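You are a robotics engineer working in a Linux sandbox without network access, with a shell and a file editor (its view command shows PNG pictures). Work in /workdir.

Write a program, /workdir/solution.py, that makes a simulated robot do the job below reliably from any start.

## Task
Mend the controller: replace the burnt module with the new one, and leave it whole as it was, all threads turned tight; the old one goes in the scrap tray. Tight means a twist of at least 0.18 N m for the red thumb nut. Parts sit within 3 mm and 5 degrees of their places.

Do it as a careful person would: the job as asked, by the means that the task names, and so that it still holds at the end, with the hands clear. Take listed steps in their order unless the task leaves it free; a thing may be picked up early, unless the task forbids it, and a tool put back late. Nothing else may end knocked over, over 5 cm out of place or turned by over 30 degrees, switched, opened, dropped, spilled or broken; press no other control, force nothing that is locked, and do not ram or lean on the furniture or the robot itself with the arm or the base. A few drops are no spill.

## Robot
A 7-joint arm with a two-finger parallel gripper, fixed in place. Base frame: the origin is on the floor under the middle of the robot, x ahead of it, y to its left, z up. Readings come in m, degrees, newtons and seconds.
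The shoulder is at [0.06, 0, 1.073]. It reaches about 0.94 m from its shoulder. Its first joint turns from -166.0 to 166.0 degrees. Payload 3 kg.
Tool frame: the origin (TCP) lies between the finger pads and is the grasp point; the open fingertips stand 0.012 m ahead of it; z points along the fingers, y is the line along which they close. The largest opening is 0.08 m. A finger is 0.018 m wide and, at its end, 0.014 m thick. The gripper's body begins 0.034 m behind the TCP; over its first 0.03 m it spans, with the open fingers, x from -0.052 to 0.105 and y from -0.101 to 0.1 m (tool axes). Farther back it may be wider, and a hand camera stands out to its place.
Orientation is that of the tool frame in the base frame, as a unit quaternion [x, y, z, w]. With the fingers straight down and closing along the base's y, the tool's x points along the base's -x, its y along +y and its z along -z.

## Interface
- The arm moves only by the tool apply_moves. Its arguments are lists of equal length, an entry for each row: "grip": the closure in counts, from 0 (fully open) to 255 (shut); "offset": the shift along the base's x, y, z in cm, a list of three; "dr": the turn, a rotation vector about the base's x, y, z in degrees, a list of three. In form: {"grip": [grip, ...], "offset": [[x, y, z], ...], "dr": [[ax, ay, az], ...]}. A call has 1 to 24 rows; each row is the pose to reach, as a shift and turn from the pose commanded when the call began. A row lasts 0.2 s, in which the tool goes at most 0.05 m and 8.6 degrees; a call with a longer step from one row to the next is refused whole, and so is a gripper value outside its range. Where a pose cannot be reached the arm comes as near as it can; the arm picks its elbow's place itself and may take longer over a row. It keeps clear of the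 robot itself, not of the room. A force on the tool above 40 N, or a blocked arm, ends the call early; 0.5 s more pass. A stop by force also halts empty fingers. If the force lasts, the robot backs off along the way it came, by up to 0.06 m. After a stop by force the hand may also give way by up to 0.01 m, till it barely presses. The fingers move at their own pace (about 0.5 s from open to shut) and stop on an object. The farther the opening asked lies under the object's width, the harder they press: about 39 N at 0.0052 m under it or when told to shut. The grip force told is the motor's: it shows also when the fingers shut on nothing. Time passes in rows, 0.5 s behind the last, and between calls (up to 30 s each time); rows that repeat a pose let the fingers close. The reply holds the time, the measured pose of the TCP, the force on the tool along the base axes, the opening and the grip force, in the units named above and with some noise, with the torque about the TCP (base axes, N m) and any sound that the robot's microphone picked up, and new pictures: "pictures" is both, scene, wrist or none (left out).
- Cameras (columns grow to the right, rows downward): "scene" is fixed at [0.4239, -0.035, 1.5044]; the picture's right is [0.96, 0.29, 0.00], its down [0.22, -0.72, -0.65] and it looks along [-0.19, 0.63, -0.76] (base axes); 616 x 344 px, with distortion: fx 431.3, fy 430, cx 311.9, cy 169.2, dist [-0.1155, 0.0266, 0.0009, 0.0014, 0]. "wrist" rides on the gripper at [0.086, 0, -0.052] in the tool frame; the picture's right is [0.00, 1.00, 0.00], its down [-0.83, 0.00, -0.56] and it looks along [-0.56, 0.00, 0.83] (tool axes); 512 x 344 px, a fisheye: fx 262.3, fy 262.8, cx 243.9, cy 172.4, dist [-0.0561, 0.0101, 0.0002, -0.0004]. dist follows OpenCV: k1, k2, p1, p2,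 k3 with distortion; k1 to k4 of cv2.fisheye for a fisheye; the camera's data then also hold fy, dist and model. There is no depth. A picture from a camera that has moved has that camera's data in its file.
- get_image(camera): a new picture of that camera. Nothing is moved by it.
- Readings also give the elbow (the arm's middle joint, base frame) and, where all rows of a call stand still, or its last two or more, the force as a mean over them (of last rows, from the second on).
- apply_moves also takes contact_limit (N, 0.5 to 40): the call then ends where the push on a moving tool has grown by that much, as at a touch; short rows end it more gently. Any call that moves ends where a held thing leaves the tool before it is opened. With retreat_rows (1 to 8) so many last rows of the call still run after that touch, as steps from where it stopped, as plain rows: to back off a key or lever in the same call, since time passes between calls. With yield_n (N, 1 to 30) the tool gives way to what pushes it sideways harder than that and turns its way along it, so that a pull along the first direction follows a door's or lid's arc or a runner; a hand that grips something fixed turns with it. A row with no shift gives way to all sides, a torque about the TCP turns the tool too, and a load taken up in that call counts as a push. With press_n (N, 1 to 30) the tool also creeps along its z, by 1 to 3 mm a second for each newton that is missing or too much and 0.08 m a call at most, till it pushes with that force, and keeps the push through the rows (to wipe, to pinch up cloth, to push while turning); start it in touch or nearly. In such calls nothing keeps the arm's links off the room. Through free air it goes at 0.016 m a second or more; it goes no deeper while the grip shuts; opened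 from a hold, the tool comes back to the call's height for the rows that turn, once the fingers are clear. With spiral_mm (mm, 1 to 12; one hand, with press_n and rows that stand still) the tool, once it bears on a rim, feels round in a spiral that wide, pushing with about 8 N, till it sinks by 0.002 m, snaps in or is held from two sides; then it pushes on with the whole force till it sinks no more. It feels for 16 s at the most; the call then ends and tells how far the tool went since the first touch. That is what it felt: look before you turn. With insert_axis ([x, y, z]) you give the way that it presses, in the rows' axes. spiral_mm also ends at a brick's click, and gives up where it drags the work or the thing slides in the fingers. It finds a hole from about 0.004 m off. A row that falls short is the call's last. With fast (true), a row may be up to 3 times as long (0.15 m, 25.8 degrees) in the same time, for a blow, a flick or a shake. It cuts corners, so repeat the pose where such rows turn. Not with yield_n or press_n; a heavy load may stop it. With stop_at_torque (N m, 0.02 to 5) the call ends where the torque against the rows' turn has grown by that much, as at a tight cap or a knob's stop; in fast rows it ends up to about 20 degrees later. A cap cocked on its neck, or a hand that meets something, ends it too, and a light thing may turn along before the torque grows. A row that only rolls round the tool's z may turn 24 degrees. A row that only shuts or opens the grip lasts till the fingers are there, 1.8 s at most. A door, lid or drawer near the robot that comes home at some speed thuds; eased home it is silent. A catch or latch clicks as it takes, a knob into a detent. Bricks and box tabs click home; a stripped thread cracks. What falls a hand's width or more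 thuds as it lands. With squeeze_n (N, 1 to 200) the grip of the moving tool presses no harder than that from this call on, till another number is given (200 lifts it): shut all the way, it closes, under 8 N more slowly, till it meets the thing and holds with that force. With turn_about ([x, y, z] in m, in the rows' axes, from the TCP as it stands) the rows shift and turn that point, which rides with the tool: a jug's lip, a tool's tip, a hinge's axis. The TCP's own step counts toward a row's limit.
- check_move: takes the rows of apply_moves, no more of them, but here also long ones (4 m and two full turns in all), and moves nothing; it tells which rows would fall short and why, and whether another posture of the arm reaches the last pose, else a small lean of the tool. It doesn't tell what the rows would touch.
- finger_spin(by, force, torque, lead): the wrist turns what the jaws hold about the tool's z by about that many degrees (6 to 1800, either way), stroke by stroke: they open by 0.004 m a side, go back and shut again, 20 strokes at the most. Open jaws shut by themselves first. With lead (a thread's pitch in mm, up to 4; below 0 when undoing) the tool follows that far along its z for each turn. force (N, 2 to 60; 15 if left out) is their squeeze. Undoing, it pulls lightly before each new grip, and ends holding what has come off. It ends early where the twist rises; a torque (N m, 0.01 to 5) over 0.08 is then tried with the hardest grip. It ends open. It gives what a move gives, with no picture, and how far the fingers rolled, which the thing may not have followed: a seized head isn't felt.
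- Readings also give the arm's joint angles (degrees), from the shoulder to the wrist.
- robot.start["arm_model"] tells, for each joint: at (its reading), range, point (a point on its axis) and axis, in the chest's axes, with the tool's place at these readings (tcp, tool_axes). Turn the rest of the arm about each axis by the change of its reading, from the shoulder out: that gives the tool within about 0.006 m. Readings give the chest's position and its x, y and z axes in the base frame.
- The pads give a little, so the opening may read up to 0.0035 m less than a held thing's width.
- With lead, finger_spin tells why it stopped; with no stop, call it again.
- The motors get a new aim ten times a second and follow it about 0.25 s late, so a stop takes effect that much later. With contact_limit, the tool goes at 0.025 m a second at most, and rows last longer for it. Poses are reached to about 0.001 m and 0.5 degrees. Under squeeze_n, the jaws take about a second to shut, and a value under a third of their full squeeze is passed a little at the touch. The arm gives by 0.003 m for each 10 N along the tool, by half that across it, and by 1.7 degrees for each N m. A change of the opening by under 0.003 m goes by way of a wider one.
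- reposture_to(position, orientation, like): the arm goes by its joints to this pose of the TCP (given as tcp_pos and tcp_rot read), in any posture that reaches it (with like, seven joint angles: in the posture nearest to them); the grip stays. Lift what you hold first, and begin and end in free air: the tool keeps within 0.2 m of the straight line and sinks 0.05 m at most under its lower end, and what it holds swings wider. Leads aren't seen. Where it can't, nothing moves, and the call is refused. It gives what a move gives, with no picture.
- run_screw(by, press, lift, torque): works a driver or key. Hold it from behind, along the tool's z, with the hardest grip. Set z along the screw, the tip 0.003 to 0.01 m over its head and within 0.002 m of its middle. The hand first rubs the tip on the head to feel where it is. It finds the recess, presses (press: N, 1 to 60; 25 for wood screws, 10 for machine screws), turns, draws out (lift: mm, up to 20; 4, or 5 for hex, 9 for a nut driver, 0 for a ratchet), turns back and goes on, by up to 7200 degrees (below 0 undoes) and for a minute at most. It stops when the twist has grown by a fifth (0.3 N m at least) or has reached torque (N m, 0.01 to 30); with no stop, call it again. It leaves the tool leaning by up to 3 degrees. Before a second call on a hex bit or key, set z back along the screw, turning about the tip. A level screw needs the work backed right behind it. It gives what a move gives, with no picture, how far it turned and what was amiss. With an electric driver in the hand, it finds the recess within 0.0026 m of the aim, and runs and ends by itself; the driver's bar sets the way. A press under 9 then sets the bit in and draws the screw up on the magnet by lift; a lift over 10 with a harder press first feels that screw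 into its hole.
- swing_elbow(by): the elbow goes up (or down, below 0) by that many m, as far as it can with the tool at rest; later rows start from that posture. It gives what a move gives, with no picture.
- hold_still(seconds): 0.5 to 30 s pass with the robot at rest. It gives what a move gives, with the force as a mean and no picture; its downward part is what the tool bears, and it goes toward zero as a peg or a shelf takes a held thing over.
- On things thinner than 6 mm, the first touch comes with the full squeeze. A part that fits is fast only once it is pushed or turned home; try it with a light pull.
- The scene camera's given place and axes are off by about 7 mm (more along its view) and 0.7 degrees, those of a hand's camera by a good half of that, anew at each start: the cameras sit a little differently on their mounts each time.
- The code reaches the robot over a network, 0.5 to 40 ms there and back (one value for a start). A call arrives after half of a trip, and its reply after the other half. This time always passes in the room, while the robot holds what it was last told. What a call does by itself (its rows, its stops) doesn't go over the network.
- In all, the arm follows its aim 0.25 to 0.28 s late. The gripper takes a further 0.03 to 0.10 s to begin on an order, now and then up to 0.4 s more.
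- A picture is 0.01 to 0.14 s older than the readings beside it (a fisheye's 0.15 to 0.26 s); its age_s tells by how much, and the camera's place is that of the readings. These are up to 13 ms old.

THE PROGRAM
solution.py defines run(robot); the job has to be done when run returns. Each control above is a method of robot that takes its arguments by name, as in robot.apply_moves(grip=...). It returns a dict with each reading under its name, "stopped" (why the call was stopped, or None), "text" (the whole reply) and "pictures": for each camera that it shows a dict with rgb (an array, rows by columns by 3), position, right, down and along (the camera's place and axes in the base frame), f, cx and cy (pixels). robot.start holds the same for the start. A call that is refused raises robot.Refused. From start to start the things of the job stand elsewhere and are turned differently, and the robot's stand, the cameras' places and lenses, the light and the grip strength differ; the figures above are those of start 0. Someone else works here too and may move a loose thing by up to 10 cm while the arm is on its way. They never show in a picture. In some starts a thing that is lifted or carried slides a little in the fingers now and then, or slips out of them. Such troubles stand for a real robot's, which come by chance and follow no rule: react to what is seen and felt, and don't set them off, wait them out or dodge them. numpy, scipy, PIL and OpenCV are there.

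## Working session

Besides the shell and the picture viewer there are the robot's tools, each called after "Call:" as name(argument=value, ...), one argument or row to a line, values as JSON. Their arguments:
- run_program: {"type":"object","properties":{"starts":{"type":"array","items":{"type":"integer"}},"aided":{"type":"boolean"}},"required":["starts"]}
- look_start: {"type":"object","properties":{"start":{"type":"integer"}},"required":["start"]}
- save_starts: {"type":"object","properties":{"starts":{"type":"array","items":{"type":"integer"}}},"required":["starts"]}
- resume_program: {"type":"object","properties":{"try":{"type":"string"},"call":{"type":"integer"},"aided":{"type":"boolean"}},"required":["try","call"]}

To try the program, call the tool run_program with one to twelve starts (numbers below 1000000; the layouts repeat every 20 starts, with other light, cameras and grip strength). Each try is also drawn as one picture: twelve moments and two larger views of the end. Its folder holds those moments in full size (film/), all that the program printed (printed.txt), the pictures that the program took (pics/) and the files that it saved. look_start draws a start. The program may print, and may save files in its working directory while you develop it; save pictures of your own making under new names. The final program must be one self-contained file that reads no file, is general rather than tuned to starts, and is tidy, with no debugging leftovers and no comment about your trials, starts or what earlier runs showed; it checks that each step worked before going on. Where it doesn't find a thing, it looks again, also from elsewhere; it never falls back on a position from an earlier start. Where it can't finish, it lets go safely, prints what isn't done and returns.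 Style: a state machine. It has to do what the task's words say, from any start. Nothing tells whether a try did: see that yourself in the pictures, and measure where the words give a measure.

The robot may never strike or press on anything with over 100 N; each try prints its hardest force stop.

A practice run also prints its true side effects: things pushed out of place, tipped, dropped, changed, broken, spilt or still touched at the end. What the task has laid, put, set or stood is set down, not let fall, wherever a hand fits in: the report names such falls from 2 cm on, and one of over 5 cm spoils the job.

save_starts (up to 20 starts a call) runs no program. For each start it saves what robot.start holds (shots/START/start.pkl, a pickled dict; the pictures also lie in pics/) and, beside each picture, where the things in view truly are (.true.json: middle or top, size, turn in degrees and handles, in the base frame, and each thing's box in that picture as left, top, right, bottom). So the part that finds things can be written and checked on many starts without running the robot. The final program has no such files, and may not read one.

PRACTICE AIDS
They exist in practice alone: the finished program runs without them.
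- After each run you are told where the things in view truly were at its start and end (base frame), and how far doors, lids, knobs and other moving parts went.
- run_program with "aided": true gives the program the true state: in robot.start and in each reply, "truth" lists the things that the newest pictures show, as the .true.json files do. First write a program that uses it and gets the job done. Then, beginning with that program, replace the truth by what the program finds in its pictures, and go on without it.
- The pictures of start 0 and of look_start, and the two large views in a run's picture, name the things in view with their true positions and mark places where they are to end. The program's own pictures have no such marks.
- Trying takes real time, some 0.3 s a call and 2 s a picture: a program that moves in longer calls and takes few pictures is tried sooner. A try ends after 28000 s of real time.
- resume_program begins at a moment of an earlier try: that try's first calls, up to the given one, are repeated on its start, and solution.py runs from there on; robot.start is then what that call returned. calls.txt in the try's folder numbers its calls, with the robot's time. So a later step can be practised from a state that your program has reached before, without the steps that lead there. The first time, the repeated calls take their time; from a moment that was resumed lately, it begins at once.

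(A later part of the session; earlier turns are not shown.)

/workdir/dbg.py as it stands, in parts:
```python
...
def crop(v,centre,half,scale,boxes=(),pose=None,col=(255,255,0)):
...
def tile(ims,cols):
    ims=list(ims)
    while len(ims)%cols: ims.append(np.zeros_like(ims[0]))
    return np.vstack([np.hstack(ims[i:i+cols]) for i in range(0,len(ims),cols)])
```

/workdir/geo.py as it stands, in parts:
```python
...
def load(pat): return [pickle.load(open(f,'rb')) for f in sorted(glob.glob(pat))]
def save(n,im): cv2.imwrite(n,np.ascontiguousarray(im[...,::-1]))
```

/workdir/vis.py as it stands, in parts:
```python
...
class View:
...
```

```bash
cd /workdir && ls && cat solution.py
```

```text
cal005.pkl
dbg.py
explib.py
geo.py
mont.py
pics
runs
shots
solution.py
start0
t_cal.py
t_cal2.py
v
vis.py
import numpy as np, cv2, pickle, time
from scipy.spatial.transform import Rotation as Rot
np.set_printoptions(suppress=True,precision=4,linewidth=200)
DOWN=Rot.from_quat([0,1,0,0])
def Rdown(yaw):
    return Rot.from_euler('z',yaw,degrees=True)*DOWN
def wrap(a): return (a+180)%360-180
def counts(gap): return int(round(np.clip(255*(1-gap/0.08),0,255)))
def az(p): return np.degrees(np.arctan2(p[1],p[0]-0.06))
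def split(R):
    M=R*DOWN.inv(); q=M.as_quat(); yaw=np.degrees(2*np.arctan2(q[2],q[3]))
    return wrap(yaw),(M*Rot.from_euler('z',-yaw,degrees=True)).as_rotvec(degrees=True)
def join(yaw,lean): return Rot.from_rotvec(lean,degrees=True)*Rdown(yaw)
SKIP=('chest','elbow','tcp_','time','ft_f','torque:','finger_gap','grasp','joint angles','stops so','joints allow')
class Arm:
    def __init__(s,robot):
        s.r=robot; s.last=robot.start; s.sync(); s.g=0 if s.last['finger_gap']>0.075 else (255 if s.last['grasp_force']>5 else counts(s.last['finger_gap'])); s.n=0; s.truth={}; s.see(robot.start)
    def see(s,rep):
        if rep.get('truth'): s.truth=rep['truth']
    def take(s,rep,tag=''):
        s.last=rep; s.see(rep)
        y,l=split(Rot.from_quat(rep['tcp_rot']))
        extra=' | '.join(x for x in rep['text'].split('\n') if not x.startswith(SKIP))
        log(tag,'t=%.1f'%rep['time'],rep['tcp_pos'],'err',np.round(1000*(np.array(rep['tcp_pos'])-s.p),1),'yaw %.1f'%y,np.round(l[:2],1),'F',rep['ft_force'],'T',rep['torque'],'gap',rep['finger_gap'],rep['grasp_force'],'q3,7',rep['joint angles'][2],rep['joint angles'][6],extra[:260])
        return rep
    def sync(s):
        s.p=np.array(s.last['tcp_pos']); s.R=Rot.from_quat(s.last['tcp_rot'])
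    def go(s,p=None,R=None,g=None,step=0.04,hold=0,tag='go',**kw):
        p=s.p if p is None else np.array(p,float); R=s.R if R is None else R
        if g is not None: s.g=g
        y0,l0=split(s.R); y1,l1=split(R)
        e=az(s.p)-s.last['joint angles'][6]; y0=e+wrap(y0-e)
        e=az(p)+45; y1=e+wrap(y1-e) if abs(wrap(y1-y0))>20 else y0+wrap(y1-y0)
        d=p-s.p
        n=max(1,int(np.ceil(max(np.linalg.norm(d)/step,np.hypot(y1-y0,np.linalg.norm(l1-l0))/8.0))))
        fr=[(i+1)/n for i in range(n)]+[1.0]*hold
        p0=s.p.copy()
        while fr:
            ch,fr=fr[:20],fr[20:]
            P=[p0+d*f for f in ch]; RR=[join(y0+(y1-y0)*f,l0+(l1-l0)*f) for f in ch]
            rep=s.r.apply_moves(grip=[s.g]*len(ch),offset=[((q-s.p)*100).tolist() for q in P],dr=[(r*s.R.inv()).as_rotvec(degrees=True).tolist() for r in RR],**kw)
            s.p=P[-1]; s.R=RR[-1]
            s.take(rep,tag)
            if rep['stopped'] or 'press_n' in kw or 'yield_n' in kw: s.sync(); return rep
        return rep
    def settle(s,p,R,tol=0.0003,n=4):
        for i in range(n):
            e=np.array(p)-s.last['tcp_pos']; r=R*Rot.from_quat(s.last['tcp_rot']).inv()
            if np.linalg.norm(e)<tol and r.magnitude()<np.radians(0.25): break
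            s.go(s.p+e,r*s.R,hold=1,tag=' settle')
    def pic(s,name,cam='wrist'):
        rep=s.r.get_image(camera=cam); s.see(rep)
        P=dict(rep['pictures'][cam]); P['tcp_pos']=s.last['tcp_pos']; P['tcp_rot']=s.last['tcp_rot']; P['truth']=rep.get('truth'); P['gap']=s.last['finger_gap']
        pickle.dump(P,open('x%02d_%s.pkl'%(s.n,name),'wb')); cv2.imwrite('x%02d_%s.png'%(s.n,name),P['rgb'][...,::-1]); s.n+=1
        return P
    def look(s,target,yaw,dist,tilt=34.0,name='v'):
        R=Rdown(yaw)*Rot.from_euler('y',34.0-tilt,degrees=True)
        cam=np.array(target)-dist*R.apply([-0.56,0,0.83])
        s.go(cam-R.apply([0.086,0,-0.052]),R,hold=2)
        return s.pic(name)
    def show(s,*names):
        for t in s.truth:
            if any(k in t['name'] for k in names): log('   TRUE',t['name'],t.get('centre'),t.get('yaw'),t.get('tilt'))
def thing(T,name): return [t for t in T if t['name']==name]
def log(*a):
    with open('log.txt','a') as f: print(*a,file=f)
def run(robot):
    a=Arm(robot)
    yaw=-45; c=np.array([0.3577,0.5980,0])
    u=np.array([np.cos(np.radians(yaw)),np.sin(np.radians(yaw)),0]); n=np.array([-u[1],u[0],0])
    B=lambda x,y,z: c+x*u+y*n+[0,0,z]
    R=Rdown(yaw+90); Rb=Rdown(yaw+180)
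    def pick(p,R,gap,name):
        a.go(p+[0,0,0.06],R,g=counts(gap),hold=2); a.pic(name+'_above')
        a.go(p+[0,0,0.012],step=0.02); a.go(p,step=0.004,contact_limit=5,hold=1); a.settle(p,R,0.0006,2)
        a.go(g=255,hold=1); a.pic(name+'_held')
    pick(B(0.025,-0.034,0.811),Rb,0.024,'bar')
    a.go(B(0.025,-0.034,0.840),step=0.01)
    a.go(B(0.025,0,0.836),step=0.01); a.settle(B(0.025,0,0.836),Rb,0.0005); a.pic('bar_over'); a.show('bar')
    a.go(B(0.025,0,0.810),step=0.002,contact_limit=4); a.pic('bar_down'); a.show('bar')
    if a.p[2]>0.82:
        a.go(None,hold=3,press_n=6,spiral_mm=3); a.pic('bar_spiral'); a.show('bar')
    a.go(g=counts(0.026),hold=1); a.go(a.p+[0,0,0.04],hold=1); a.show('bar')
    for k,sg in enumerate((-1,1)):
        pick(B(sg*0.098,-0.034,0.800),R,0.04,'nut')
        a.go(B(sg*0.098,-0.034,0.848),step=0.02)
        off=0.002*k
        a.go(B(sg*0.098+off,0,0.845),step=0.02); a.settle(B(sg*0.098+off,0,0.845),R,0.0005); a.pic('nut_over'); a.show('nut')
        a.go(B(sg*0.098+off,0,0.830),step=0.002,contact_limit=3); a.pic('nut_down'); a.show('nut')
        a.go(None,hold=3,press_n=6,spiral_mm=3); a.pic('nut_spiral'); a.show('nut')
        for i in range(5):
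            rep=robot.finger_spin(by=1800,lead=1.5,force=20,torque=0.25)
            a.take(rep,'spin'); a.sync(); log(rep['text'][-300:])
            a.pic('spun'); a.show('nut')
            if rep['stopped']: break
        a.g=counts(0.045)
        a.go(hold=1); a.go(a.p+[0,0,0.04])
```

```bash
cd /workdir && cat vis.py && cat t_cal.py && cat geo.py dbg.py mont.py
```

```text
import numpy as np
import cv2
from scipy import ndimage
from scipy.optimize import least_squares
from scipy.spatial.transform import Rotation

UP = np.array([0.0, 0.0, 1.0])
BLOCK_HALF = np.array([0.115, 0.050])
BLOCK_HEIGHT = 0.045
STUD_X = 0.098
NUT_RADIUS, NUT_HEIGHT = 0.013, 0.015
BAR_SEAT, NUT_SEAT = 0.020, 0.030


def unit(v):
    return v / (np.linalg.norm(v, axis=-1, keepdims=True) + 1e-12)


class Pose:
    """A place and an orientation."""

    def __init__(self, p, R=np.eye(3)):
        self.p, self.R = np.array(p, float), np.array(R, float)

    @staticmethod
    def level(p, yaw):
        return Pose(p, Rotation.from_euler("z", yaw, degrees=True).as_matrix())

    @property
    def yaw(self):
        return np.degrees(np.arctan2(self.R[1, 0], self.R[0, 0]))

    def at(self, points):
        return np.asarray(points, float) @ self.R.T + self.p

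    def local(self, points):
        return (np.asarray(points, float) - self.p) @ self.R

    def __mul__(self, other):
        return Pose(self.at(other.p), self.R @ other.R)

    def inverse(self):
        return Pose(-self.p @ self.R, self.R.T)

    def nudged(self, step):
        """Shifted by step[:3] and turned by step[3:] (radians), both in its own axes."""
        return self * Pose(step[:3], Rotation.from_rotvec(step[3:6]).as_matrix())


class View:
    def __init__(self, picture, mount_error=np.zeros(6)):
        self.rgb = picture["rgb"]
        self.focal = np.array([picture["f"], picture.get("fy", picture["f"])])
        self.centre = np.array([picture["cx"], picture["cy"]])
        self.dist = np.array(picture.get("dist", np.zeros(5)), float)
        self.fisheye = picture.get("model") == "fisheye"
        axes = np.array([picture["right"], picture["down"], picture["along"]]).T
        self.nominal = Pose(picture["position"], Rotation.from_matrix(axes).as_matrix())
        self.camera = self.nominal.nudged(mount_error)
        log = np.log(self.rgb.astype(np.float32) + 6)
        self.light = log.mean(2)
        self.green = log[..., 1] - (log[..., 0] + log[..., 2]) / 2
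        self.warm = (log[..., 0] - log[..., 2]) / 2

    def project(self, points, camera=None):
        q = (camera or self.camera).local(points)
        k = self.dist
        r = np.hypot(q[..., 0], q[..., 1]) + 1e-12
        if self.fisheye:
            t = np.arctan2(r, q[..., 2])
            s = t * t
            bent = t * (1 + s * (k[0] + s * (k[1] + s * (k[2] + s * k[3]))))
        else:
            t = r / np.maximum(q[..., 2], 1e-6)
            s = t * t
            bent = t * (1 + s * (k[0] + s * k[1]))
        return q[..., :2] * (bent / r)[..., None] * self.focal + self.centre

    def ray(self, pixels):
        m = (np.asarray(pixels, float) - self.centre) / self.focal
        k = self.dist
        bent = np.linalg.norm(m, axis=-1) + 1e-12
        t = bent
        for _ in range(8):
            s = t * t
            t = bent / (1 + s * (k[0] + s * (k[1] + (s * (k[2] + s * k[3]) if self.fisheye else 0))))
        angle = t if self.fisheye else np.arctan(t)
        q = np.concatenate([m * (np.sin(angle) / bent)[..., None], np.cos(angle)[..., None]], -1)
        return q @ self.camera.R.T

    def on_level(self, pixels, z):
        d = self.ray(pixels)
        return self.camera.p + d * ((z - self.camera.p[2]) / np.minimum(d[..., 2], -1e-3))[..., None]

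    def sample(self, image, pixels, outside=0.0):
        return ndimage.map_coordinates(image.astype(np.float32), [pixels[..., 1], pixels[..., 0]], order=1, cval=outside)

    def inside(self, pixels, margin=4):
        h, w = self.light.shape
        ok = (pixels[..., 0] > margin) & (pixels[..., 0] < w - 1 - margin) & (pixels[..., 1] > margin) & (pixels[..., 1] < h - 1 - margin)
        return ok


def edge_matches(view, image, points, inward, reach, least):
    """Where `image` rises most steeply along `inward`, near each model point: (kept, pixel, normal)."""
    px = view.project(points)
    eps = 1e-4
    along = unit(view.project(points + eps * inward[1]) - px)
    normal = np.stack([-along[:, 1], along[:, 0]], 1)
    normal *= np.sign(np.sum(normal * (view.project(points + eps * inward[0]) - px), 1))[:, None]
    steps = np.arange(-reach - 1, reach + 1.01, 0.25)
    grid = px[:, None, None] + normal[:, None, None] * steps[None, :, None, None] + along[:, None, None] * np.array([-1.0, 0, 1])[None, None, :, None]
    slope = ndimage.gaussian_filter1d(view.sample(image, grid).mean(2), 2.5, axis=1, order=1, mode="nearest") * 4
    best = np.argmax(slope[:, 4:-4], 1) + 4
    rows = np.arange(len(px))
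    a, b, c = slope[rows, best - 1], slope[rows, best], slope[rows, best + 1]
    shift = steps[best] + 0.25 * 0.5 * (a - c) / np.minimum(a - 2 * b + c, -1e-9)
    kept = (b > least) & (b >= a) & (b >= c) & view.inside(px, reach + 3)
    return kept, px + normal * shift[:, None], normal
from vis import *
from geo import load,save
import time
np.set_printoptions(precision=2,suppress=True,linewidth=220)
def rim():
    P,I,T=[],[],[]
    for sy in(-1,1):
        for x in np.linspace(-.11,.11,45): P.append([x,sy*.05,0]); I.append([0,-sy,0]); T.append([1,0,0])
    for sx in(-1,1):
        for y in np.linspace(-.046,.046,24): P.append([sx*.115,y,0]); I.append([-sx,0,0]); T.append([0,1,0])
    return np.array(P),np.array(I,float),np.array(T,float)
P,I,T=rim()
def blobs(v):
    m=(v.green<-0.25)&(v.warm>0.33)
    m=ndimage.binary_fill_holes(ndimage.binary_closing(m,iterations=1))
    n,l,st,c=cv2.connectedComponentsWithStats(m.astype(np.uint8))
    return [(c[i],st[i,4]) for i in range(1,n) if st[i,4]>40]
def hidden(v,blk,pts):
    # bar + nuts
    o=blk.local(v.camera.p); d=pts-o
    out=np.zeros(len(pts),bool)
    for lo,hi in [([-.114,-.011,.018],[.114,.011,.032]),([-.114,-.016,.03],[-.082,.016,.047]),([.082,-.016,.03],[.114,.016,.047]),([-.066,-.02,0.001],[.066,.02,.03])]:
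        t0=(np.array(lo)-o)/d; t1=(np.array(hi)-o)/d
        out|=(np.minimum(t0,t1).max(1)<np.minimum(np.maximum(t0,t1).min(1),1))
    return out
def run(s,sel=(0,1,2,3,4),draw=False):
    Ps=load(f'runs/005_start{s}/x0[0-4]*.pkl'); Vs=[View(Ps[i]) for i in sel]
    b=[t for t in Ps[0]['truth'] if t['name']=='clamp bar'][0]
    tr=Pose.level([b['centre'][0],b['centre'][1],.785],b['yaw'])
    g=tr.local([0,0,.785]); g=np.round(g/0.005)*0.005
    x=np.r_[np.zeros(6),tr.p,tr.yaw,0]
    nuts=np.array([[-.098,0,.0375],[.098,0,.0375]])
    obs=[]
    for v in Vs:
        bl=blobs(v)
        for k in range(2):
            p=v.project(tr.at(nuts[k])); c=min(bl,key=lambda b:np.linalg.norm(b[0]-p))
            if np.linalg.norm(c[0]-p)<20 and v.inside(p,20): obs.append((v,k,c[0]))
    def rn(x):
        blk=Pose.level(x[6:9],x[9])
        return np.concatenate([v.project(blk.at(nuts[k]),v.nominal.nudged(x[:6]))-c for v,k,c in obs])
    prior=lambda x: np.r_[x[:3]/0.004,x[3:6]/0.007]*0.3
    sc=np.r_[[1e-3]*9,0.1,1]
    x=least_squares(lambda x:np.r_[rn(x),prior(x),x[10]],x,x_scale=sc,loss='soft_l1').x
    x0=x.copy()
    for reach in (4,2):
        blk=Pose.level(x[6:9],x[9]); E=[]
        for v in Vs:
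            v.camera=v.nominal.nudged(x[:6])
            k,px,n=edge_matches(v,v.light*0.5-v.green*1.5,blk.at(P),(I@blk.R.T,T@blk.R.T),reach,0.05)
            k&=~hidden(v,blk,P); E.append((v,P[k],px[k],n[k]))
        def re(x):
            blk=Pose.level(x[6:9],x[9])
            return np.concatenate([np.sum((v.project(blk.at(p),v.nominal.nudged(x[:6]))-px)*n,1)-x[10] for v,p,px,n in E])
        x=least_squares(lambda x:np.r_[re(x)*0.5,rn(x),prior(x)],x,x_scale=sc,loss='cauchy',f_scale=0.3).x
    blk=Pose.level(x[6:9],x[9]); ex=Pose.level([0,0,0],b['yaw']).at(-g*[1,1,0])+[0,0,.785]
    print('%2d'%s,'cam',x[:3]*1e3,np.degrees(x[3:6]),'blk err',(x[6:9]-ex)*1e3,'%.2f'%(x[9]-b['yaw']),'bias %.2f'%x[10],'edge med %.2f n=%d nut rms %.2f'%(np.median(abs(re(x))),len(re(x)),np.std(rn(x))),' coarse',(x0[6:9]-ex)*1e3,(x0[:3]-x[:3])*1e3)
    return x
if __name__=='__main__':
    t=time.time(); X={}
    for s in (0,1,2,3,4,6,7,8,9,12,16,17): X[s]=run(s)
    print(time.time()-t); import pickle; pickle.dump(X,open('cal005.pkl','wb'))
import numpy as np, cv2, pickle, glob
from scipy.spatial.transform import Rotation as Rot
class View:
    def __init__(s,P,fix=np.zeros(6)):
        s.P=P; s.rgb=P['rgb']; s.f=np.array([P['f'],P['fy']]); s.c=np.array([P['cx'],P['cy']]); s.k=np.array(P['dist']); s.fish=P['model']=='fisheye'
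        s.R0=Rot.from_matrix(np.array([P['right'],P['down'],P['along']]).T).as_matrix(); s.p0=np.array(P['position']); s.set(fix)
    def set(s,fix):
        s.R=s.R0@Rot.from_rotvec(fix[3:6]).as_matrix(); s.p=s.p0+s.R0@fix[:3]; return s
    def project(s,X):
        q=(np.asarray(X)-s.p)@s.R
        r=np.hypot(q[...,0],q[...,1])+1e-12; t=np.arctan2(r,q[...,2]); t2=t*t; k=s.k
        d=t*(1+t2*(k[0]+t2*(k[1]+t2*(k[2]+t2*k[3]))))
        return q[...,:2]*(d/r)[...,None]*s.f+s.c
    def ray(s,uv):
        m=(np.asarray(uv,float)-s.c)/s.f; d=np.linalg.norm(m,axis=-1)+1e-12; t=d.copy(); k=s.k
        for _ in range(8):
            t2=t*t; t=d/(1+t2*(k[0]+t2*(k[1]+t2*(k[2]+t2*k[3]))))
        return np.concatenate([m*(np.sin(t)/d)[...,None],np.cos(t)[...,None]],-1)@s.R.T
    def onz(s,uv,z):
        r=s.ray(uv); return s.p+r*((z-s.p[2])/r[...,2])[...,None]
    def ortho(s,c,ex,ey,w,h,res):
        xs=np.arange(-w/2,w/2,res); ys=np.arange(h/2,-h/2,-res)
        X=np.asarray(c)+xs[None,:,None]*np.asarray(ex)+ys[:,None,None]*np.asarray(ey)
        uv=s.project(X).astype(np.float32)
        return cv2.remap(s.rgb,uv[...,0],uv[...,1],cv2.INTER_CUBIC)
def load(pat): return [pickle.load(open(f,'rb')) for f in sorted(glob.glob(pat))]
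def save(n,im): cv2.imwrite(n,np.ascontiguousarray(im[...,::-1]))
import numpy as np, cv2
from geo import load,save
def box_edges(lo,hi):
    c=np.array([[x,y,z] for x in (lo[0],hi[0]) for y in (lo[1],hi[1]) for z in (lo[2],hi[2])])
    return [(c[i],c[j]) for i in range(8) for j in range(i+1,8) if bin(i^j).count('1')==1]
def crop(v,centre,half,scale,boxes=(),pose=None,col=(255,255,0)):
    x,y=np.round(v.project(np.array(centre))).astype(int)
    M=np.array([[scale,0,(half-x)*scale],[0,scale,(half-y)*scale]],float)
    im=cv2.warpAffine(v.rgb,M,(int(2*half*scale),int(2*half*scale)),flags=cv2.INTER_CUBIC)
    im=(255*(im/255.)**0.7).astype(np.uint8)
    for lo,hi in boxes:
        for a,b in box_edges(lo,hi):
            p=v.project(pose.at(np.linspace(a,b,8)))*scale+M[:,2]
            cv2.polylines(im,[np.round(p*16).astype(np.int32)],False,col,1,cv2.LINE_AA,4)
    return im
def tile(ims,cols):
    ims=list(ims)
    while len(ims)%cols: ims.append(np.zeros_like(ims[0]))
    return np.vstack([np.hstack(ims[i:i+cols]) for i in range(0,len(ims),cols)])
import cv2,sys,numpy as np
def mont(files,cols,out,scale=1):
    ims=[cv2.imread(f) for f in files]
    ims=[cv2.resize(i,None,fx=scale,fy=scale,interpolation=cv2.INTER_CUBIC) for i in ims]
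    h=max(i.shape[0] for i in ims);w=max(i.shape[1] for i in ims)
    rows=(len(ims)+cols-1)//cols
    M=np.zeros((rows*h,cols*w,3),np.uint8)
    for k,i in enumerate(ims):
        M[k//cols*h:k//cols*h+i.shape[0],k%cols*w:k%cols*w+i.shape[1]]=i
    cv2.imwrite(out,M)
if __name__=='__main__':
    mont(sys.argv[4:],int(sys.argv[2]),sys.argv[1],float(sys.argv[3]))
```

Call:
resume_program(
  try="006_start5",
  call=128,
  aided=true,
)

```text
start 5: the program ran to its end; ended at 901 s after 74 calls; force stops 0; side effects: none; picture: runs/007_start5/film.png
truly, at the start (base frame, m): power module middle [0.322, 0.633, 0.799], turned -45.0 degrees; new module middle [0.195, 0.744, 0.754], turned -159.0 degrees; power module middle [0.392, 0.562, 0.799], turned -45.0 degrees; clamp bar middle [0.357, 0.598, 0.81], turned -45.0 degrees; red thumb nut middle [0.288, 0.667, 0.822], turned -45.0 degrees; red thumb nut middle [0.426, 0.528, 0.822], turned -45.0 degrees; burnt module middle [0.357, 0.598, 0.799], turned -45.0 degrees; scrap tray top [0.334, 0.444, 0.744], turned -53.0 degrees; scrap tray middle [0.334, 0.444, 0.752], turned -53.0 degrees; pink foam pad middle [0.148, 0.629, 0.746], turned -42.0 degrees; heater controller block middle [0.357, 0.598, 0.782], turned -45.0 degrees
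truly, at the end (base frame, m): power module middle [0.318, 0.627, 0.799], turned -43.0 degrees; new module middle [0.354, 0.594, 0.799], turned -43.0 degrees; power module middle [0.391, 0.561, 0.799], turned -42.0 degrees; clamp bar middle [0.354, 0.595, 0.81], turned -43.0 degrees; red thumb nut middle [0.282, 0.66, 0.822], turned -71.0 degrees; red thumb nut middle [0.427, 0.528, 0.822], turned 111.0 degrees; burnt module middle [0.333, 0.444, 0.758], turned -45.0 degrees; scrap tray top [0.334, 0.444, 0.744], turned -53.0 degrees; heater controller block middle [0.355, 0.594, 0.782], turned -43.0 degrees; scrap tray middle [0.334, 0.444, 0.752], turned -53.0 degrees; leaflet middle [0.538, 0.8, 0.873], turned -39.0 degrees; pink foam pad middle [0.148, 0.629, 0.746], turned -42.0 degrees
```

```bash
cd /workdir && cut -c1-420 runs/007_start5/log.txt | grep -v settle | head -120; python mont.py v/m.png 4 0.75 runs/007_start5/x*.png
```

```text
go t=499.6 [0.3498, 0.5544, 0.8684] err [-1.5 -1.9 -2.6] yaw 134.8 [ 0.1 -0.1] F [0.1, 0.1, -0.9] T [0.01, -0.01, 0.01] gap 0.0244 0.1 q3,7 32.7 -56.1 mean force: [0.34, -0.32, -0.09]
go t=500.7 [0.3494, 0.5545, 0.8214] err [-1.9 -1.8 -1.6] yaw 134.8 [-0.  -0.1] F [-0.9, 0.4, -0.1] T [0.02, -0.01, 0.01] gap 0.0244 0.0 q3,7 29.8 -54.1 
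go t=502.3 [0.3495, 0.5544, 0.8096] err [-1.8 -1.9 -1.4] yaw 134.8 [ 0.1 -0. ] F [-0.7, 1.5, 0.1] T [-0.01, -0.02, 0.03] gap 0.0244 0.0 q3,7 29.0 -53.6 
go t=504.3 [0.3513, 0.5564, 0.8113] err [-1.9 -1.8 -1.1] yaw 135.3 [ 0. -0.] F [0.5, -0.5, 0.5] T [0.0, 0.01, 0.08] gap 0.0157 41.9 q3,7 29.1 -54.2 mean force: [-0.04, 0.17, 0.37]
go t=505.5 [0.3486, 0.5536, 0.8388] err [-2.7 -2.7 -1.2] yaw 135.3 [-0.2 -0.2] F [0.6, -0.3, -2.4] T [-0.07, -0.05, 0.0] gap 0.0157 42.2 q3,7 31.0 -55.1 
go t=506.8 [0.3724, 0.5783, 0.8361] err [-3.  -2.   0.1] yaw 135.3 [ 0.1 -0.1] F [0.5, -2.6, 2.8] T [0.04, 0.01, 0.06] gap 0.0157 41.9 q3,7 29.9 -56.7 
   TRUE clamp bar [0.358, 0.598, 0.829] -45.0 1
go t=513.0 [0.375, 0.5794, 0.8224] err [-0.4 -0.9 12.4] yaw 135.0 [-0.5 -0.3] F [1.1, 1.9, -3.1] T [-0.08, -0.04, 0.09] gap 0.0157 42.3 q3,7 28.9 -56.0 stopped in row 10: the force on the tool changed by as much as was asked; the commanded pose now lies on the row's line, as far along as the tool got
   TRUE clamp bar [0.357, 0.598, 0.816] -45.0 1
go t=525.0 [0.376, 0.5807, 0.816] err [ 1.   1.3 -6.4] yaw 134.7 [0.3 0.1] F [1.6, -0.1, -2.8] T [-0.05, -0.06, 0.0] gap 0.0157 42.1 q3,7 28.8 -56.1 mean force: [0.72, 0.2, 2.64] | the tool went since the first touch: [0.0014, 0.0011, -0.0001] | stopped in row 4: it sank and bears again, or is held from two sides; the commanded pose is now the measured one
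   TRUE clamp bar [0.358, 0.599, 0.81] -45.0 0
go t=526.2 [0.3761, 0.5808, 0.816] err [0.1 0.1 0. ] yaw 134.7 [0.3 0.1] F [-0.7, 0.8, 0.2] T [0.0, -0.03, 0.0] gap 0.0257 0.1 q3,7 28.8 -56.2 mean force: [-0.09, -0.22, -0.11]
go t=527.3 [0.3784, 0.5809, 0.8558] err [ 2.4  0.2 -0.2] yaw 134.7 [0.3 0.1] F [0.5, 0.0, -0.5] T [0.04, 0.0, 0.01] gap 0.0257 0.0 q3,7 30.9 -57.6 
   TRUE clamp bar [0.358, 0.599, 0.81] -45.0 0
go t=530.6 [0.2644, 0.6441, 0.8603] err [0.  0.8 0.3] yaw 45.2 [0.2 0.1] F [-0.3, 0.8, -0.2] T [0.01, 0.02, 0.0] gap 0.0396 0.0 q3,7 16.0 35.1 mean force: [-0.16, -0.03, -0.08]
go t=531.8 [0.2641, 0.6448, 0.8123] err [-0.3  1.5  0.3] yaw 45.2 [0.1 0.1] F [0.4, 0.5, -0.6] T [0.02, 0.01, 0.0] gap 0.0396 0.0 q3,7 14.7 35.9 
go t=533.4 [0.2637, 0.6444, 0.8026] err [-0.7  1.1  2.6] yaw 45.2 [0.2 0.1] F [-0.6, -0.1, 1.0] T [-0.02, -0.05, 0.0] gap 0.0396 0.1 q3,7 14.4 36.2 stopped in row 5: the force on the tool changed by as much as was asked; the commanded pose now lies on the row's line, as far along as the tool got
go t=536.4 [0.2681, 0.6419, 0.8019] err [ 3.5 -0.5  4.5] yaw 44.7 [-0.3 -0.4] F [1.7, -4.0, 8.8] T [-0.18, -0.29, -0.05] gap 0.0245 41.6 q3,7 13.9 36.8 mean force: [1.78, -3.53, 9.1]
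go t=537.6 [0.2647, 0.642, 0.8475] err [ 0.3 -1.3 -0.5] yaw 44.8 [-0.2  0.2] F [-0.9, 0.3, 0.0] T [0.02, 0.0, 0.04] gap 0.0245 42.1 q3,7 15.6 35.6 
go t=538.5 [0.2887, 0.6665, 0.8434] err [ 0.3 -0.8 -1.6] yaw 44.8 [-0.2  0.2] F [0.3, -0.1, 0.2] T [0.04, -0.06, 0.01] gap 0.0245 42.1 q3,7 15.0 33.8 
   TRUE red thumb nut [0.288, 0.667, 0.836] -47.0 0
   TRUE red thumb nut [0.404, 0.506, 0.792] 134.0 0
go t=544.0 [0.2887, 0.6675, 0.8371] err [0.3 0.2 7.1] yaw 45.3 [-0.2  0.2] F [-0.7, -0.6, -1.6] T [-0.01, -0.04, 0.02] gap 0.0245 41.5 q3,7 14.9 33.5 stopped in row 6: the force on the tool changed by as much as was asked; the commanded pose now lies on the row's line, as far along as the tool got
   TRUE red thumb nut [0.288, 0.667, 0.828] -47.0 0
   TRUE red thumb nut [0.404, 0.506, 0.792] 134.0 0
go t=555.5 [0.283, 0.6612, 0.837] err [-5.7 -6.3 -0.1] yaw 45.6 [-0.2  0.1] F [1.8, -2.2, 1.5] T [-0.03, -0.07, 0.0] gap 0.0245 42.1 q3,7 14.9 33.8 mean force: [-0.28, 0.52, 4.57] | the tool went since the first touch: [-0.0055, -0.0063, -0.0002]
   TRUE red thumb nut [0.282, 0.66, 0.828] -47.0 0
   TRUE red thumb nut [0.405, 0.504, 0.792] 136.0 0
spin t=617.7 [0.2822, 0.6604, 0.834] err [-0.8 -0.8 -3. ] yaw -54.9 [0.7 0.3] F [0.2, 0.4, -0.4] T [-0.01, 0.02, 0.0] gap 0.0389 0.0 q3,7 -13.0 118.6 mean force: [-0.08, 0.01, 0.15] | fingers rolled: 1000.0 | strokes: 7
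, 0.15]
torque: [-0.01, 0.02, 0.0]
finger_gap: 0.0389
grasp_force: 0.0
joint angles: [82.3, 43.5, -13.0, 91.4, 13.1, 46.1, 118.6]
elbow: [0.1177, 0.27, 1.2477]
chest position: [-0.0001, -0.0001, 1.0729]
chest axes: [[1.0, 0.0, 0.0], [0.0, 1.0, 0.0], [0.0, 0.0, 1.0]]
fingers rolled: 1000.0
strokes: 7
   TRUE red thumb nut [0.282, 0.66, 0.826] 32.0 0
   TRUE red thumb nut [0.405, 0.504, 0.792] 136.0 0
spin t=678.9 [0.282, 0.6601, 0.832] err [-0.2 -0.3 -2. ] yaw -55.2 [1.3 0.2] F [-0.5, 0.1, -0.6] T [0.04, -0.03, 0.0] gap 0.0389 0.0 q3,7 -12.9 118.6 mean force: [-0.27, 0.2, 0.04] | fingers rolled: 900.0 | strokes: 6
2, 0.04]
torque: [0.04, -0.03, 0.0]
finger_gap: 0.0389
grasp_force: 0.0
joint angles: [82.3, 43.5, -12.9, 92.1, 13.5, 44.8, 118.6]
elbow: [0.1177, 0.27, 1.2477]
chest position: [-0.0001, -0.0001, 1.0729]
chest axes: [[1.0, 0.0, 0.0], [0.0, 1.0, 0.0], [0.0, 0.0, 1.0]]
fingers rolled: 900.0
strokes: 6
   TRUE red thumb nut [0.282, 0.66, 0.823] -150.0 0
   TRUE red thumb nut [0.404, 0.504, 0.792] 136.0 0
spin t=714.5 [0.2822, 0.6608, 0.831] err [ 0.2  0.7 -1. ] yaw 64.6 [1.  0.1] F [0.1, -0.1, -0.2] T [0.05, 0.03, 0.03] gap 0.0396 0.1 q3,7 13.1 13.7 mean force: [-0.25, 0.07, -0.04] | fingers rolled: 260.0 | strokes: 4 | stopped: the twist at the wrist rose to the torque asked for
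orce: 0.1
joint angles: [60.1, 43.7, 13.1, 91.8, -12.3, 45.0, 13.7]
elbow: [0.1793, 0.2484, 1.2436]
chest position: [-0.0001, -0.0001, 1.0729]
chest axes: [[1.0, 0.0, 0.0], [0.0, 1.0, 0.0], [0.0, 0.0, 1.0]]
fingers rolled: 260.0
strokes: 4
stopped: the twist at the wrist rose to the torque asked for
   TRUE red thumb nut [0.282, 0.66, 0.822] -71.0 0
   TRUE red thumb nut [0.405, 0.504, 0.792] 136.0 0
go t=715.5 [0.2822, 0.6608, 0.831] err [0. 0. 0.] yaw 64.6 [1.  0.1] F [0.1, 0.6, -0.3] T [0.0, 0.04, 0.01] gap 0.0444 0.0 q3,7 13.1 13.7 mean force: [-0.29, 0.03, -0.02]
go t=716.4 [0.2817, 0.6607, 0.8695] err [-0.5 -0.1 -1.5] yaw 64.6 [0.9 0. ] F [0.4, -0.1, 0.3] T [0.0, -0.01, 0.04] gap 0.0444 0.1 q3,7 14.0 13.4 
go t=718.4 [0.4044, 0.505, 0.856] err [ 1.4  0.3 -4. ] yaw 45.2 [0. 0.] F [-0.1, 0.3, -0.3] T [0.0, -0.01, 0.02] gap 0.0394 0.1 q3,7 9.0 15.1 mean force: [0.43, -0.72, -0.06]
go t=719.5 [0.4036, 0.5045, 0.8118] err [ 0.6 -0.2 -0.2] yaw 45.1 [0. 0.] F [0.5, -0.5, 0.7] T [-0.01, -0.03, 0.04] gap 0.0394 0.1 q3,7 8.2 16.0 
go t=721.1 [0.4034, 0.5051, 0.8022] err [0.4 0.4 2.2] yaw 45.2 [0. 0.] F [-0.2, -1.1, -0.5] T [0.02, -0.05, 0.0] gap 0.0394 0.2 q3,7 8.0 16.1 stopped in row 5: the force on the tool changed by as much as was asked; the commanded pose now lies on the row's line, as far along as the tool got
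go t=724.1 [0.4031, 0.5052, 0.801] err [0.7 1.  3.1] yaw 44.9 [-0.   0.1] F [-2.5, 0.6, 5.4] T [0.08, -0.01, 0.02] gap 0.0247 41.8 q3,7 8.0 16.4 mean force: [-1.78, 0.16, 6.41]
go t=725.2 [0.4017, 0.504, 0.8493] err [-1.3 -0.7  1.3] yaw 44.9 [-0.3  0.1] F [-0.1, 0.5, 0.0] T [0.02, 0.0, -0.02] gap 0.0247 41.5 q3,7 9.1 15.8 
go t=726.1 [0.4268, 0.5275, 0.8462] err [-1.6  0.2  1.2] yaw 44.8 [-0.3  0.1] F [0.7, -0.1, -0.2] T [0.01, 0.0, 0.02] gap 0.0247 42.1 q3,7 8.8 15.0 
   TRUE red thumb nut [0.282, 0.66, 0.822] -71.0 0
   TRUE red thumb nut [0.428, 0.528, 0.837] 137.0 1
go t=731.3 [0.4286, 0.5275, 0.8407] err [ 0.2  0.2 10.7] yaw 44.8 [-0.3  0.1] F [-0.2, -0.4, -0.5] T [0.0, 0.0, 0.01] gap 0.0247 41.6 q3,7 8.7 15.1 stopped in row 4: the force on the tool changed by as much as was asked; the commanded pose now lies on the row's line, as far along as the tool got
   TRUE red thumb nut [0.282, 0.66, 0.822] -71.0 0
   TRUE red thumb nut [0.429, 0.528, 0.832] 137.0 1
go t=738.6 [0.4266, 0.528, 0.8369] err [-2.   0.5 -3.8] yaw 44.4 [ 0.1 -0.2] F [0.2, 0.2, 0.2] T [-0.01, 0.06, -0.01] gap 0.0247 41.8 q3,7 8.6 15.8 mean force: [-1.92, 0.19, 5.6] | the tool went since the first touch: [-0.0017, 0.0001, -0.0033] | stopped in row 4: it sank and bears again, or is held from two sides; the commanded pose is now the measured one
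   TRUE red thumb nut [0.282, 0.66, 0.822] -71.0 0
   TRUE red thumb nut [0.427, 0.528, 0.828] 136.0 0
spin t=801.4 [0.4269, 0.5285, 0.8347] err [ 0.3  0.5 -2.2] yaw -76.2 [-0.5  0.4] F [0.3, 0.0, -0.7] T [-0.01, -0.01, -0.03] gap 0.039 0.1 q3,7 -22.7 118.5 mean force: [0.35, -0.12, -0.06] | fingers rolled: 1020.0 | strokes: 7
.06]
torque: [-0.01, -0.01, -0.03]
finger_gap: 0.039
grasp_force: 0.1
joint angles: [76.3, 37.6, -22.7, 104.7, 20.6, 42.4, 118.5]
elbow: [0.1523, 0.237, 1.275]
chest position: [-0.0001, -0.0001, 1.0729]
chest axes: [[1.0, 0.0, 0.0], [0.0, 1.0, 0.0], [0.0, 0.0, 1.0]]
fingers rolled: 1020.0
strokes: 7
   TRUE red thumb nut [0.427, 0.528, 0.826] -162.0 0
spin t=863.9 [0.4272, 0.5285, 0.8314] err [ 0.3  0.  -3.3] yaw -77.1 [-0.1  0.4] F [0.1, 0.0, 0.1] T [0.02, -0.01, -0.03] gap 0.0395 0.1 q3,7 -23.5 118.6 mean force: [-0.24, 0.07, -0.01] | fingers rolled: 900.0 | strokes: 6
01]
torque: [0.02, -0.01, -0.03]
finger_gap: 0.0395
grasp_force: 0.1
joint angles: [77.1, 38.1, -23.5, 104.7, 21.8, 42.0, 118.6]
elbow: [0.1472, 0.2404, 1.2767]
chest position: [-0.0001, -0.0001, 1.0729]
chest axes: [[1.0, 0.0, 0.0], [0.0, 1.0, 0.0], [0.0, 0.0, 1.0]]
fingers rolled: 900.0
strokes: 6
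   TRUE red thumb nut [0.427, 0.528, 0.823] 26.0 0
spin t=898.9 [0.4263, 0.5268, 0.8305] err [-0.9 -1.7 -0.9] yaw 63.8 [-0.7  0.2] F [0.2, 0.5, 0.4] T [-0.04, 0.0, 0.01] gap 0.0387 0.0 q3,7 8.7 -3.4 mean force: [-0.1, -0.09, -0.1] | fingers rolled: 259.0 | strokes: 4 | stopped: the twist at the wrist rose to the torque asked for
force: 0.0
joint angles: [47.0, 35.6, 8.7, 105.4, -8.2, 40.4, -3.4]
elbow: [0.2191, 0.1918, 1.2831]
chest position: [-0.0001, -0.0001, 1.0729]
chest axes: [[1.0, 0.0, 0.0], [0.0, 1.0, 0.0], [0.0, 0.0, 1.0]]
fingers rolled: 259.0
strokes: 4
stopped: the twist at the wrist rose to the torque asked for
   TRUE red thumb nut [0.282, 0.66, 0.822] -71.0 0
   TRUE red thumb nut [0.427, 0.528, 0.822] 111.0 0
go t=899.9 [0.4263, 0.5268, 0.8305] err [0. 0. 0.] yaw 63.8 [-0.7  0.2] F [0.6, -0.2, 0.1] T [-0.01, 0.02, 0.01] gap 0.0446 0.0 q3,7 8.7 -3.4 mean force: [-0.19, -0.37, -0.08]
go t=900.8 [0.4264, 0.5274, 0.8704] err [ 0.1  0.6 -0.1] yaw 63.8 [-0.7  0.2] F [-0.1, -0.4, -0.3] T [-0.01, 0.03, 0.01] gap 0.0446 0.0 q3,7 9.5 -3.9 
```

View /workdir/v/m.png

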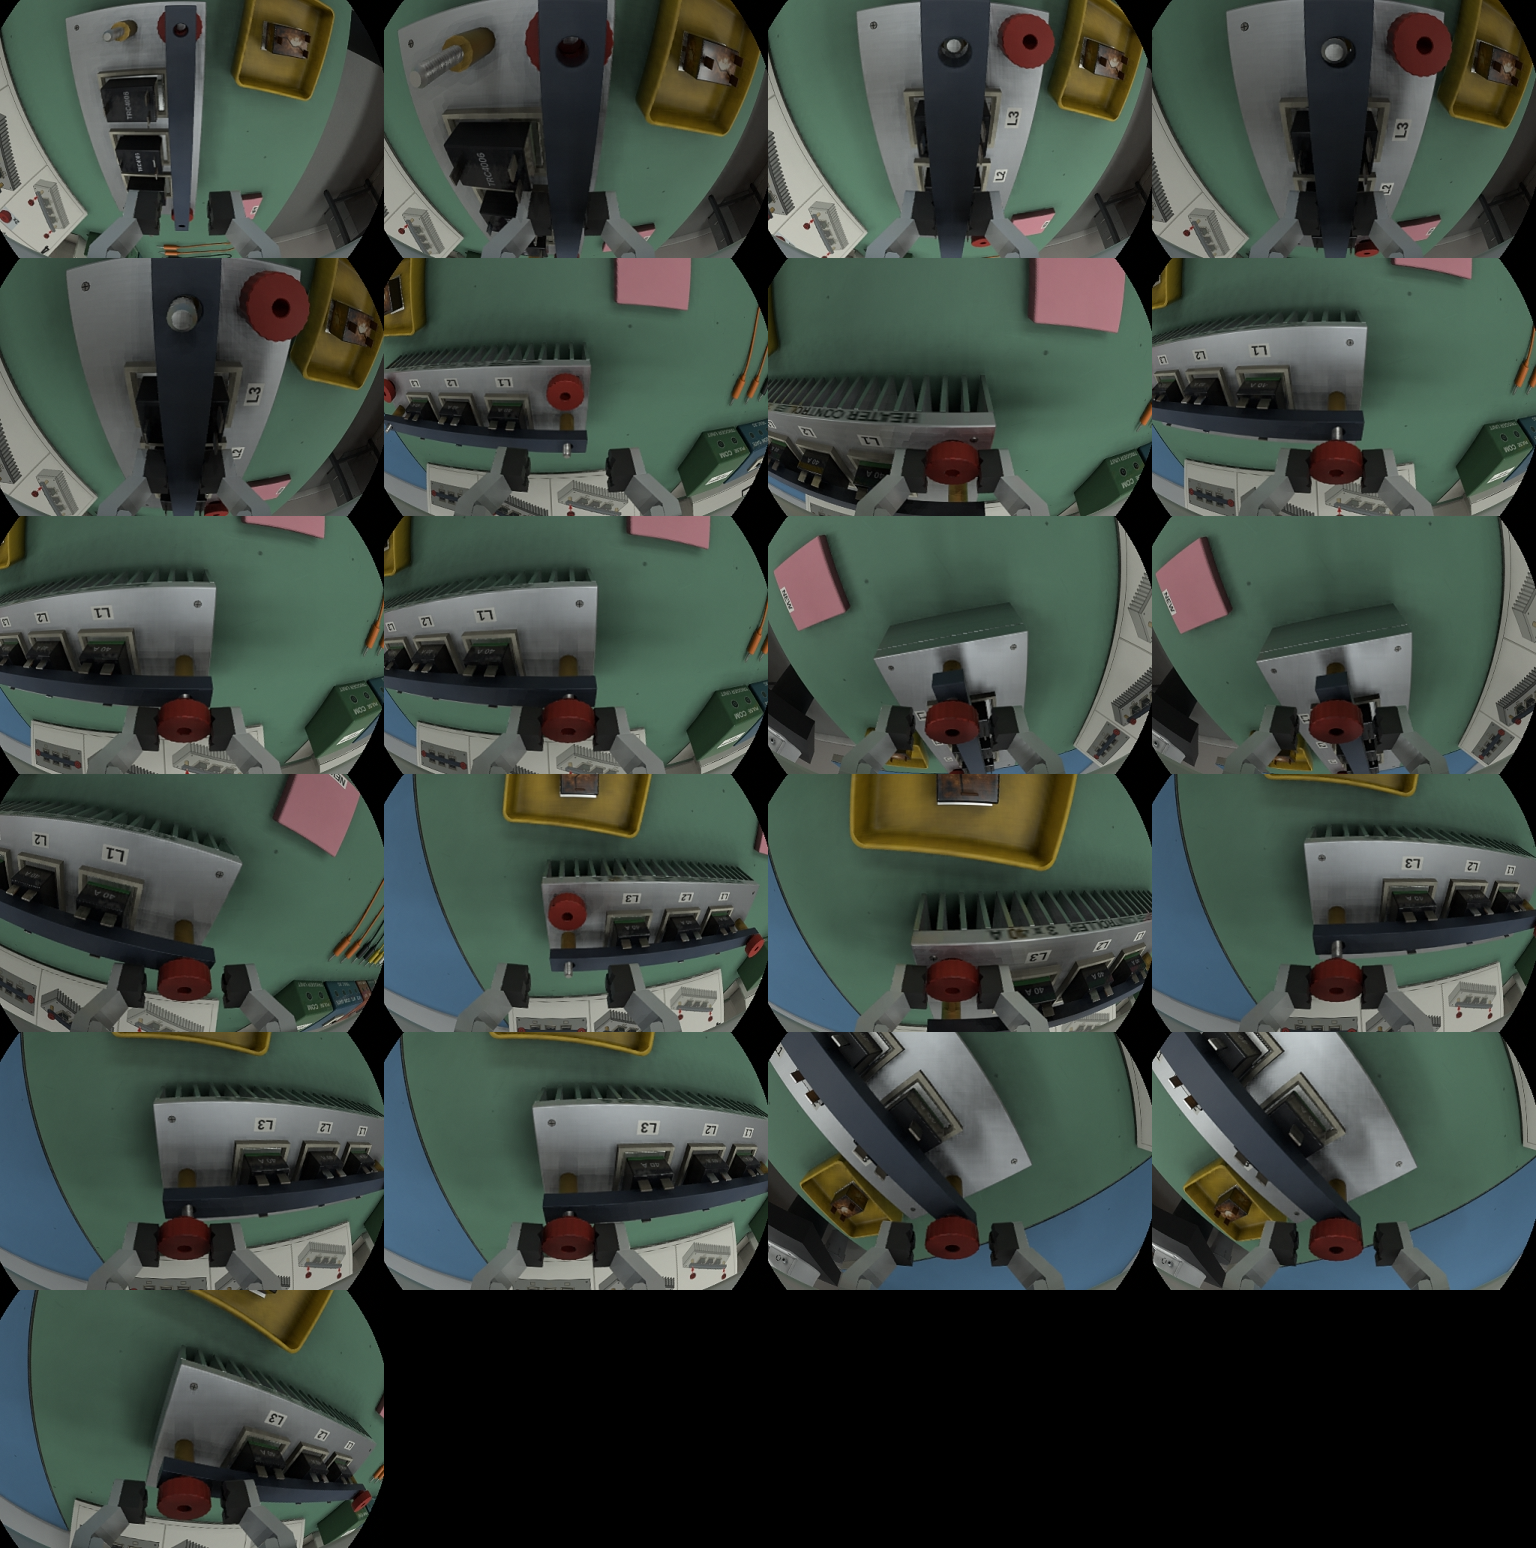

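```bash
cd /workdir && cat > t_mod0.py <<'E'
from vis import *
from dbg import *
import pickle
X=pickle.load(open('cal005.pkl','rb'))
ims=[]
for s in (0,1,2,3,4,6,7,8,9,12,16,17):
    Ps=load(f'runs/005_start{s}/x0[5-7]*.pkl')
    for P in Ps:
        v=View(P,X[s][:6]); t=[t for t in P['truth'] if t['name']=='new module']
        if t: c=t[0]['centre']
        ims.append(crop(v,c,50,2.5))
save('v/m.png',tile(ims,6))
print(P['truth'][0]); print([k for k in P])
E
python t_mod0.py; python mont.py v/m2.png 4 0.75 runs/005_start*/x00*.png
```

```text
{'name': 'power module', 'centre': [0.322, 0.633, 0.799], 'size': [0.028, 0.042, 0.028], 'yaw': -45.0, 'tilt': 0, 'foot_top_z': [0.785, 0.813]}
['position', 'right', 'down', 'along', 'f', 'cx', 'cy', 'fy', 'dist', 'model', 'age_s', 'rgb', 'tcp_pos', 'tcp_rot', 'truth', 'gap']
```

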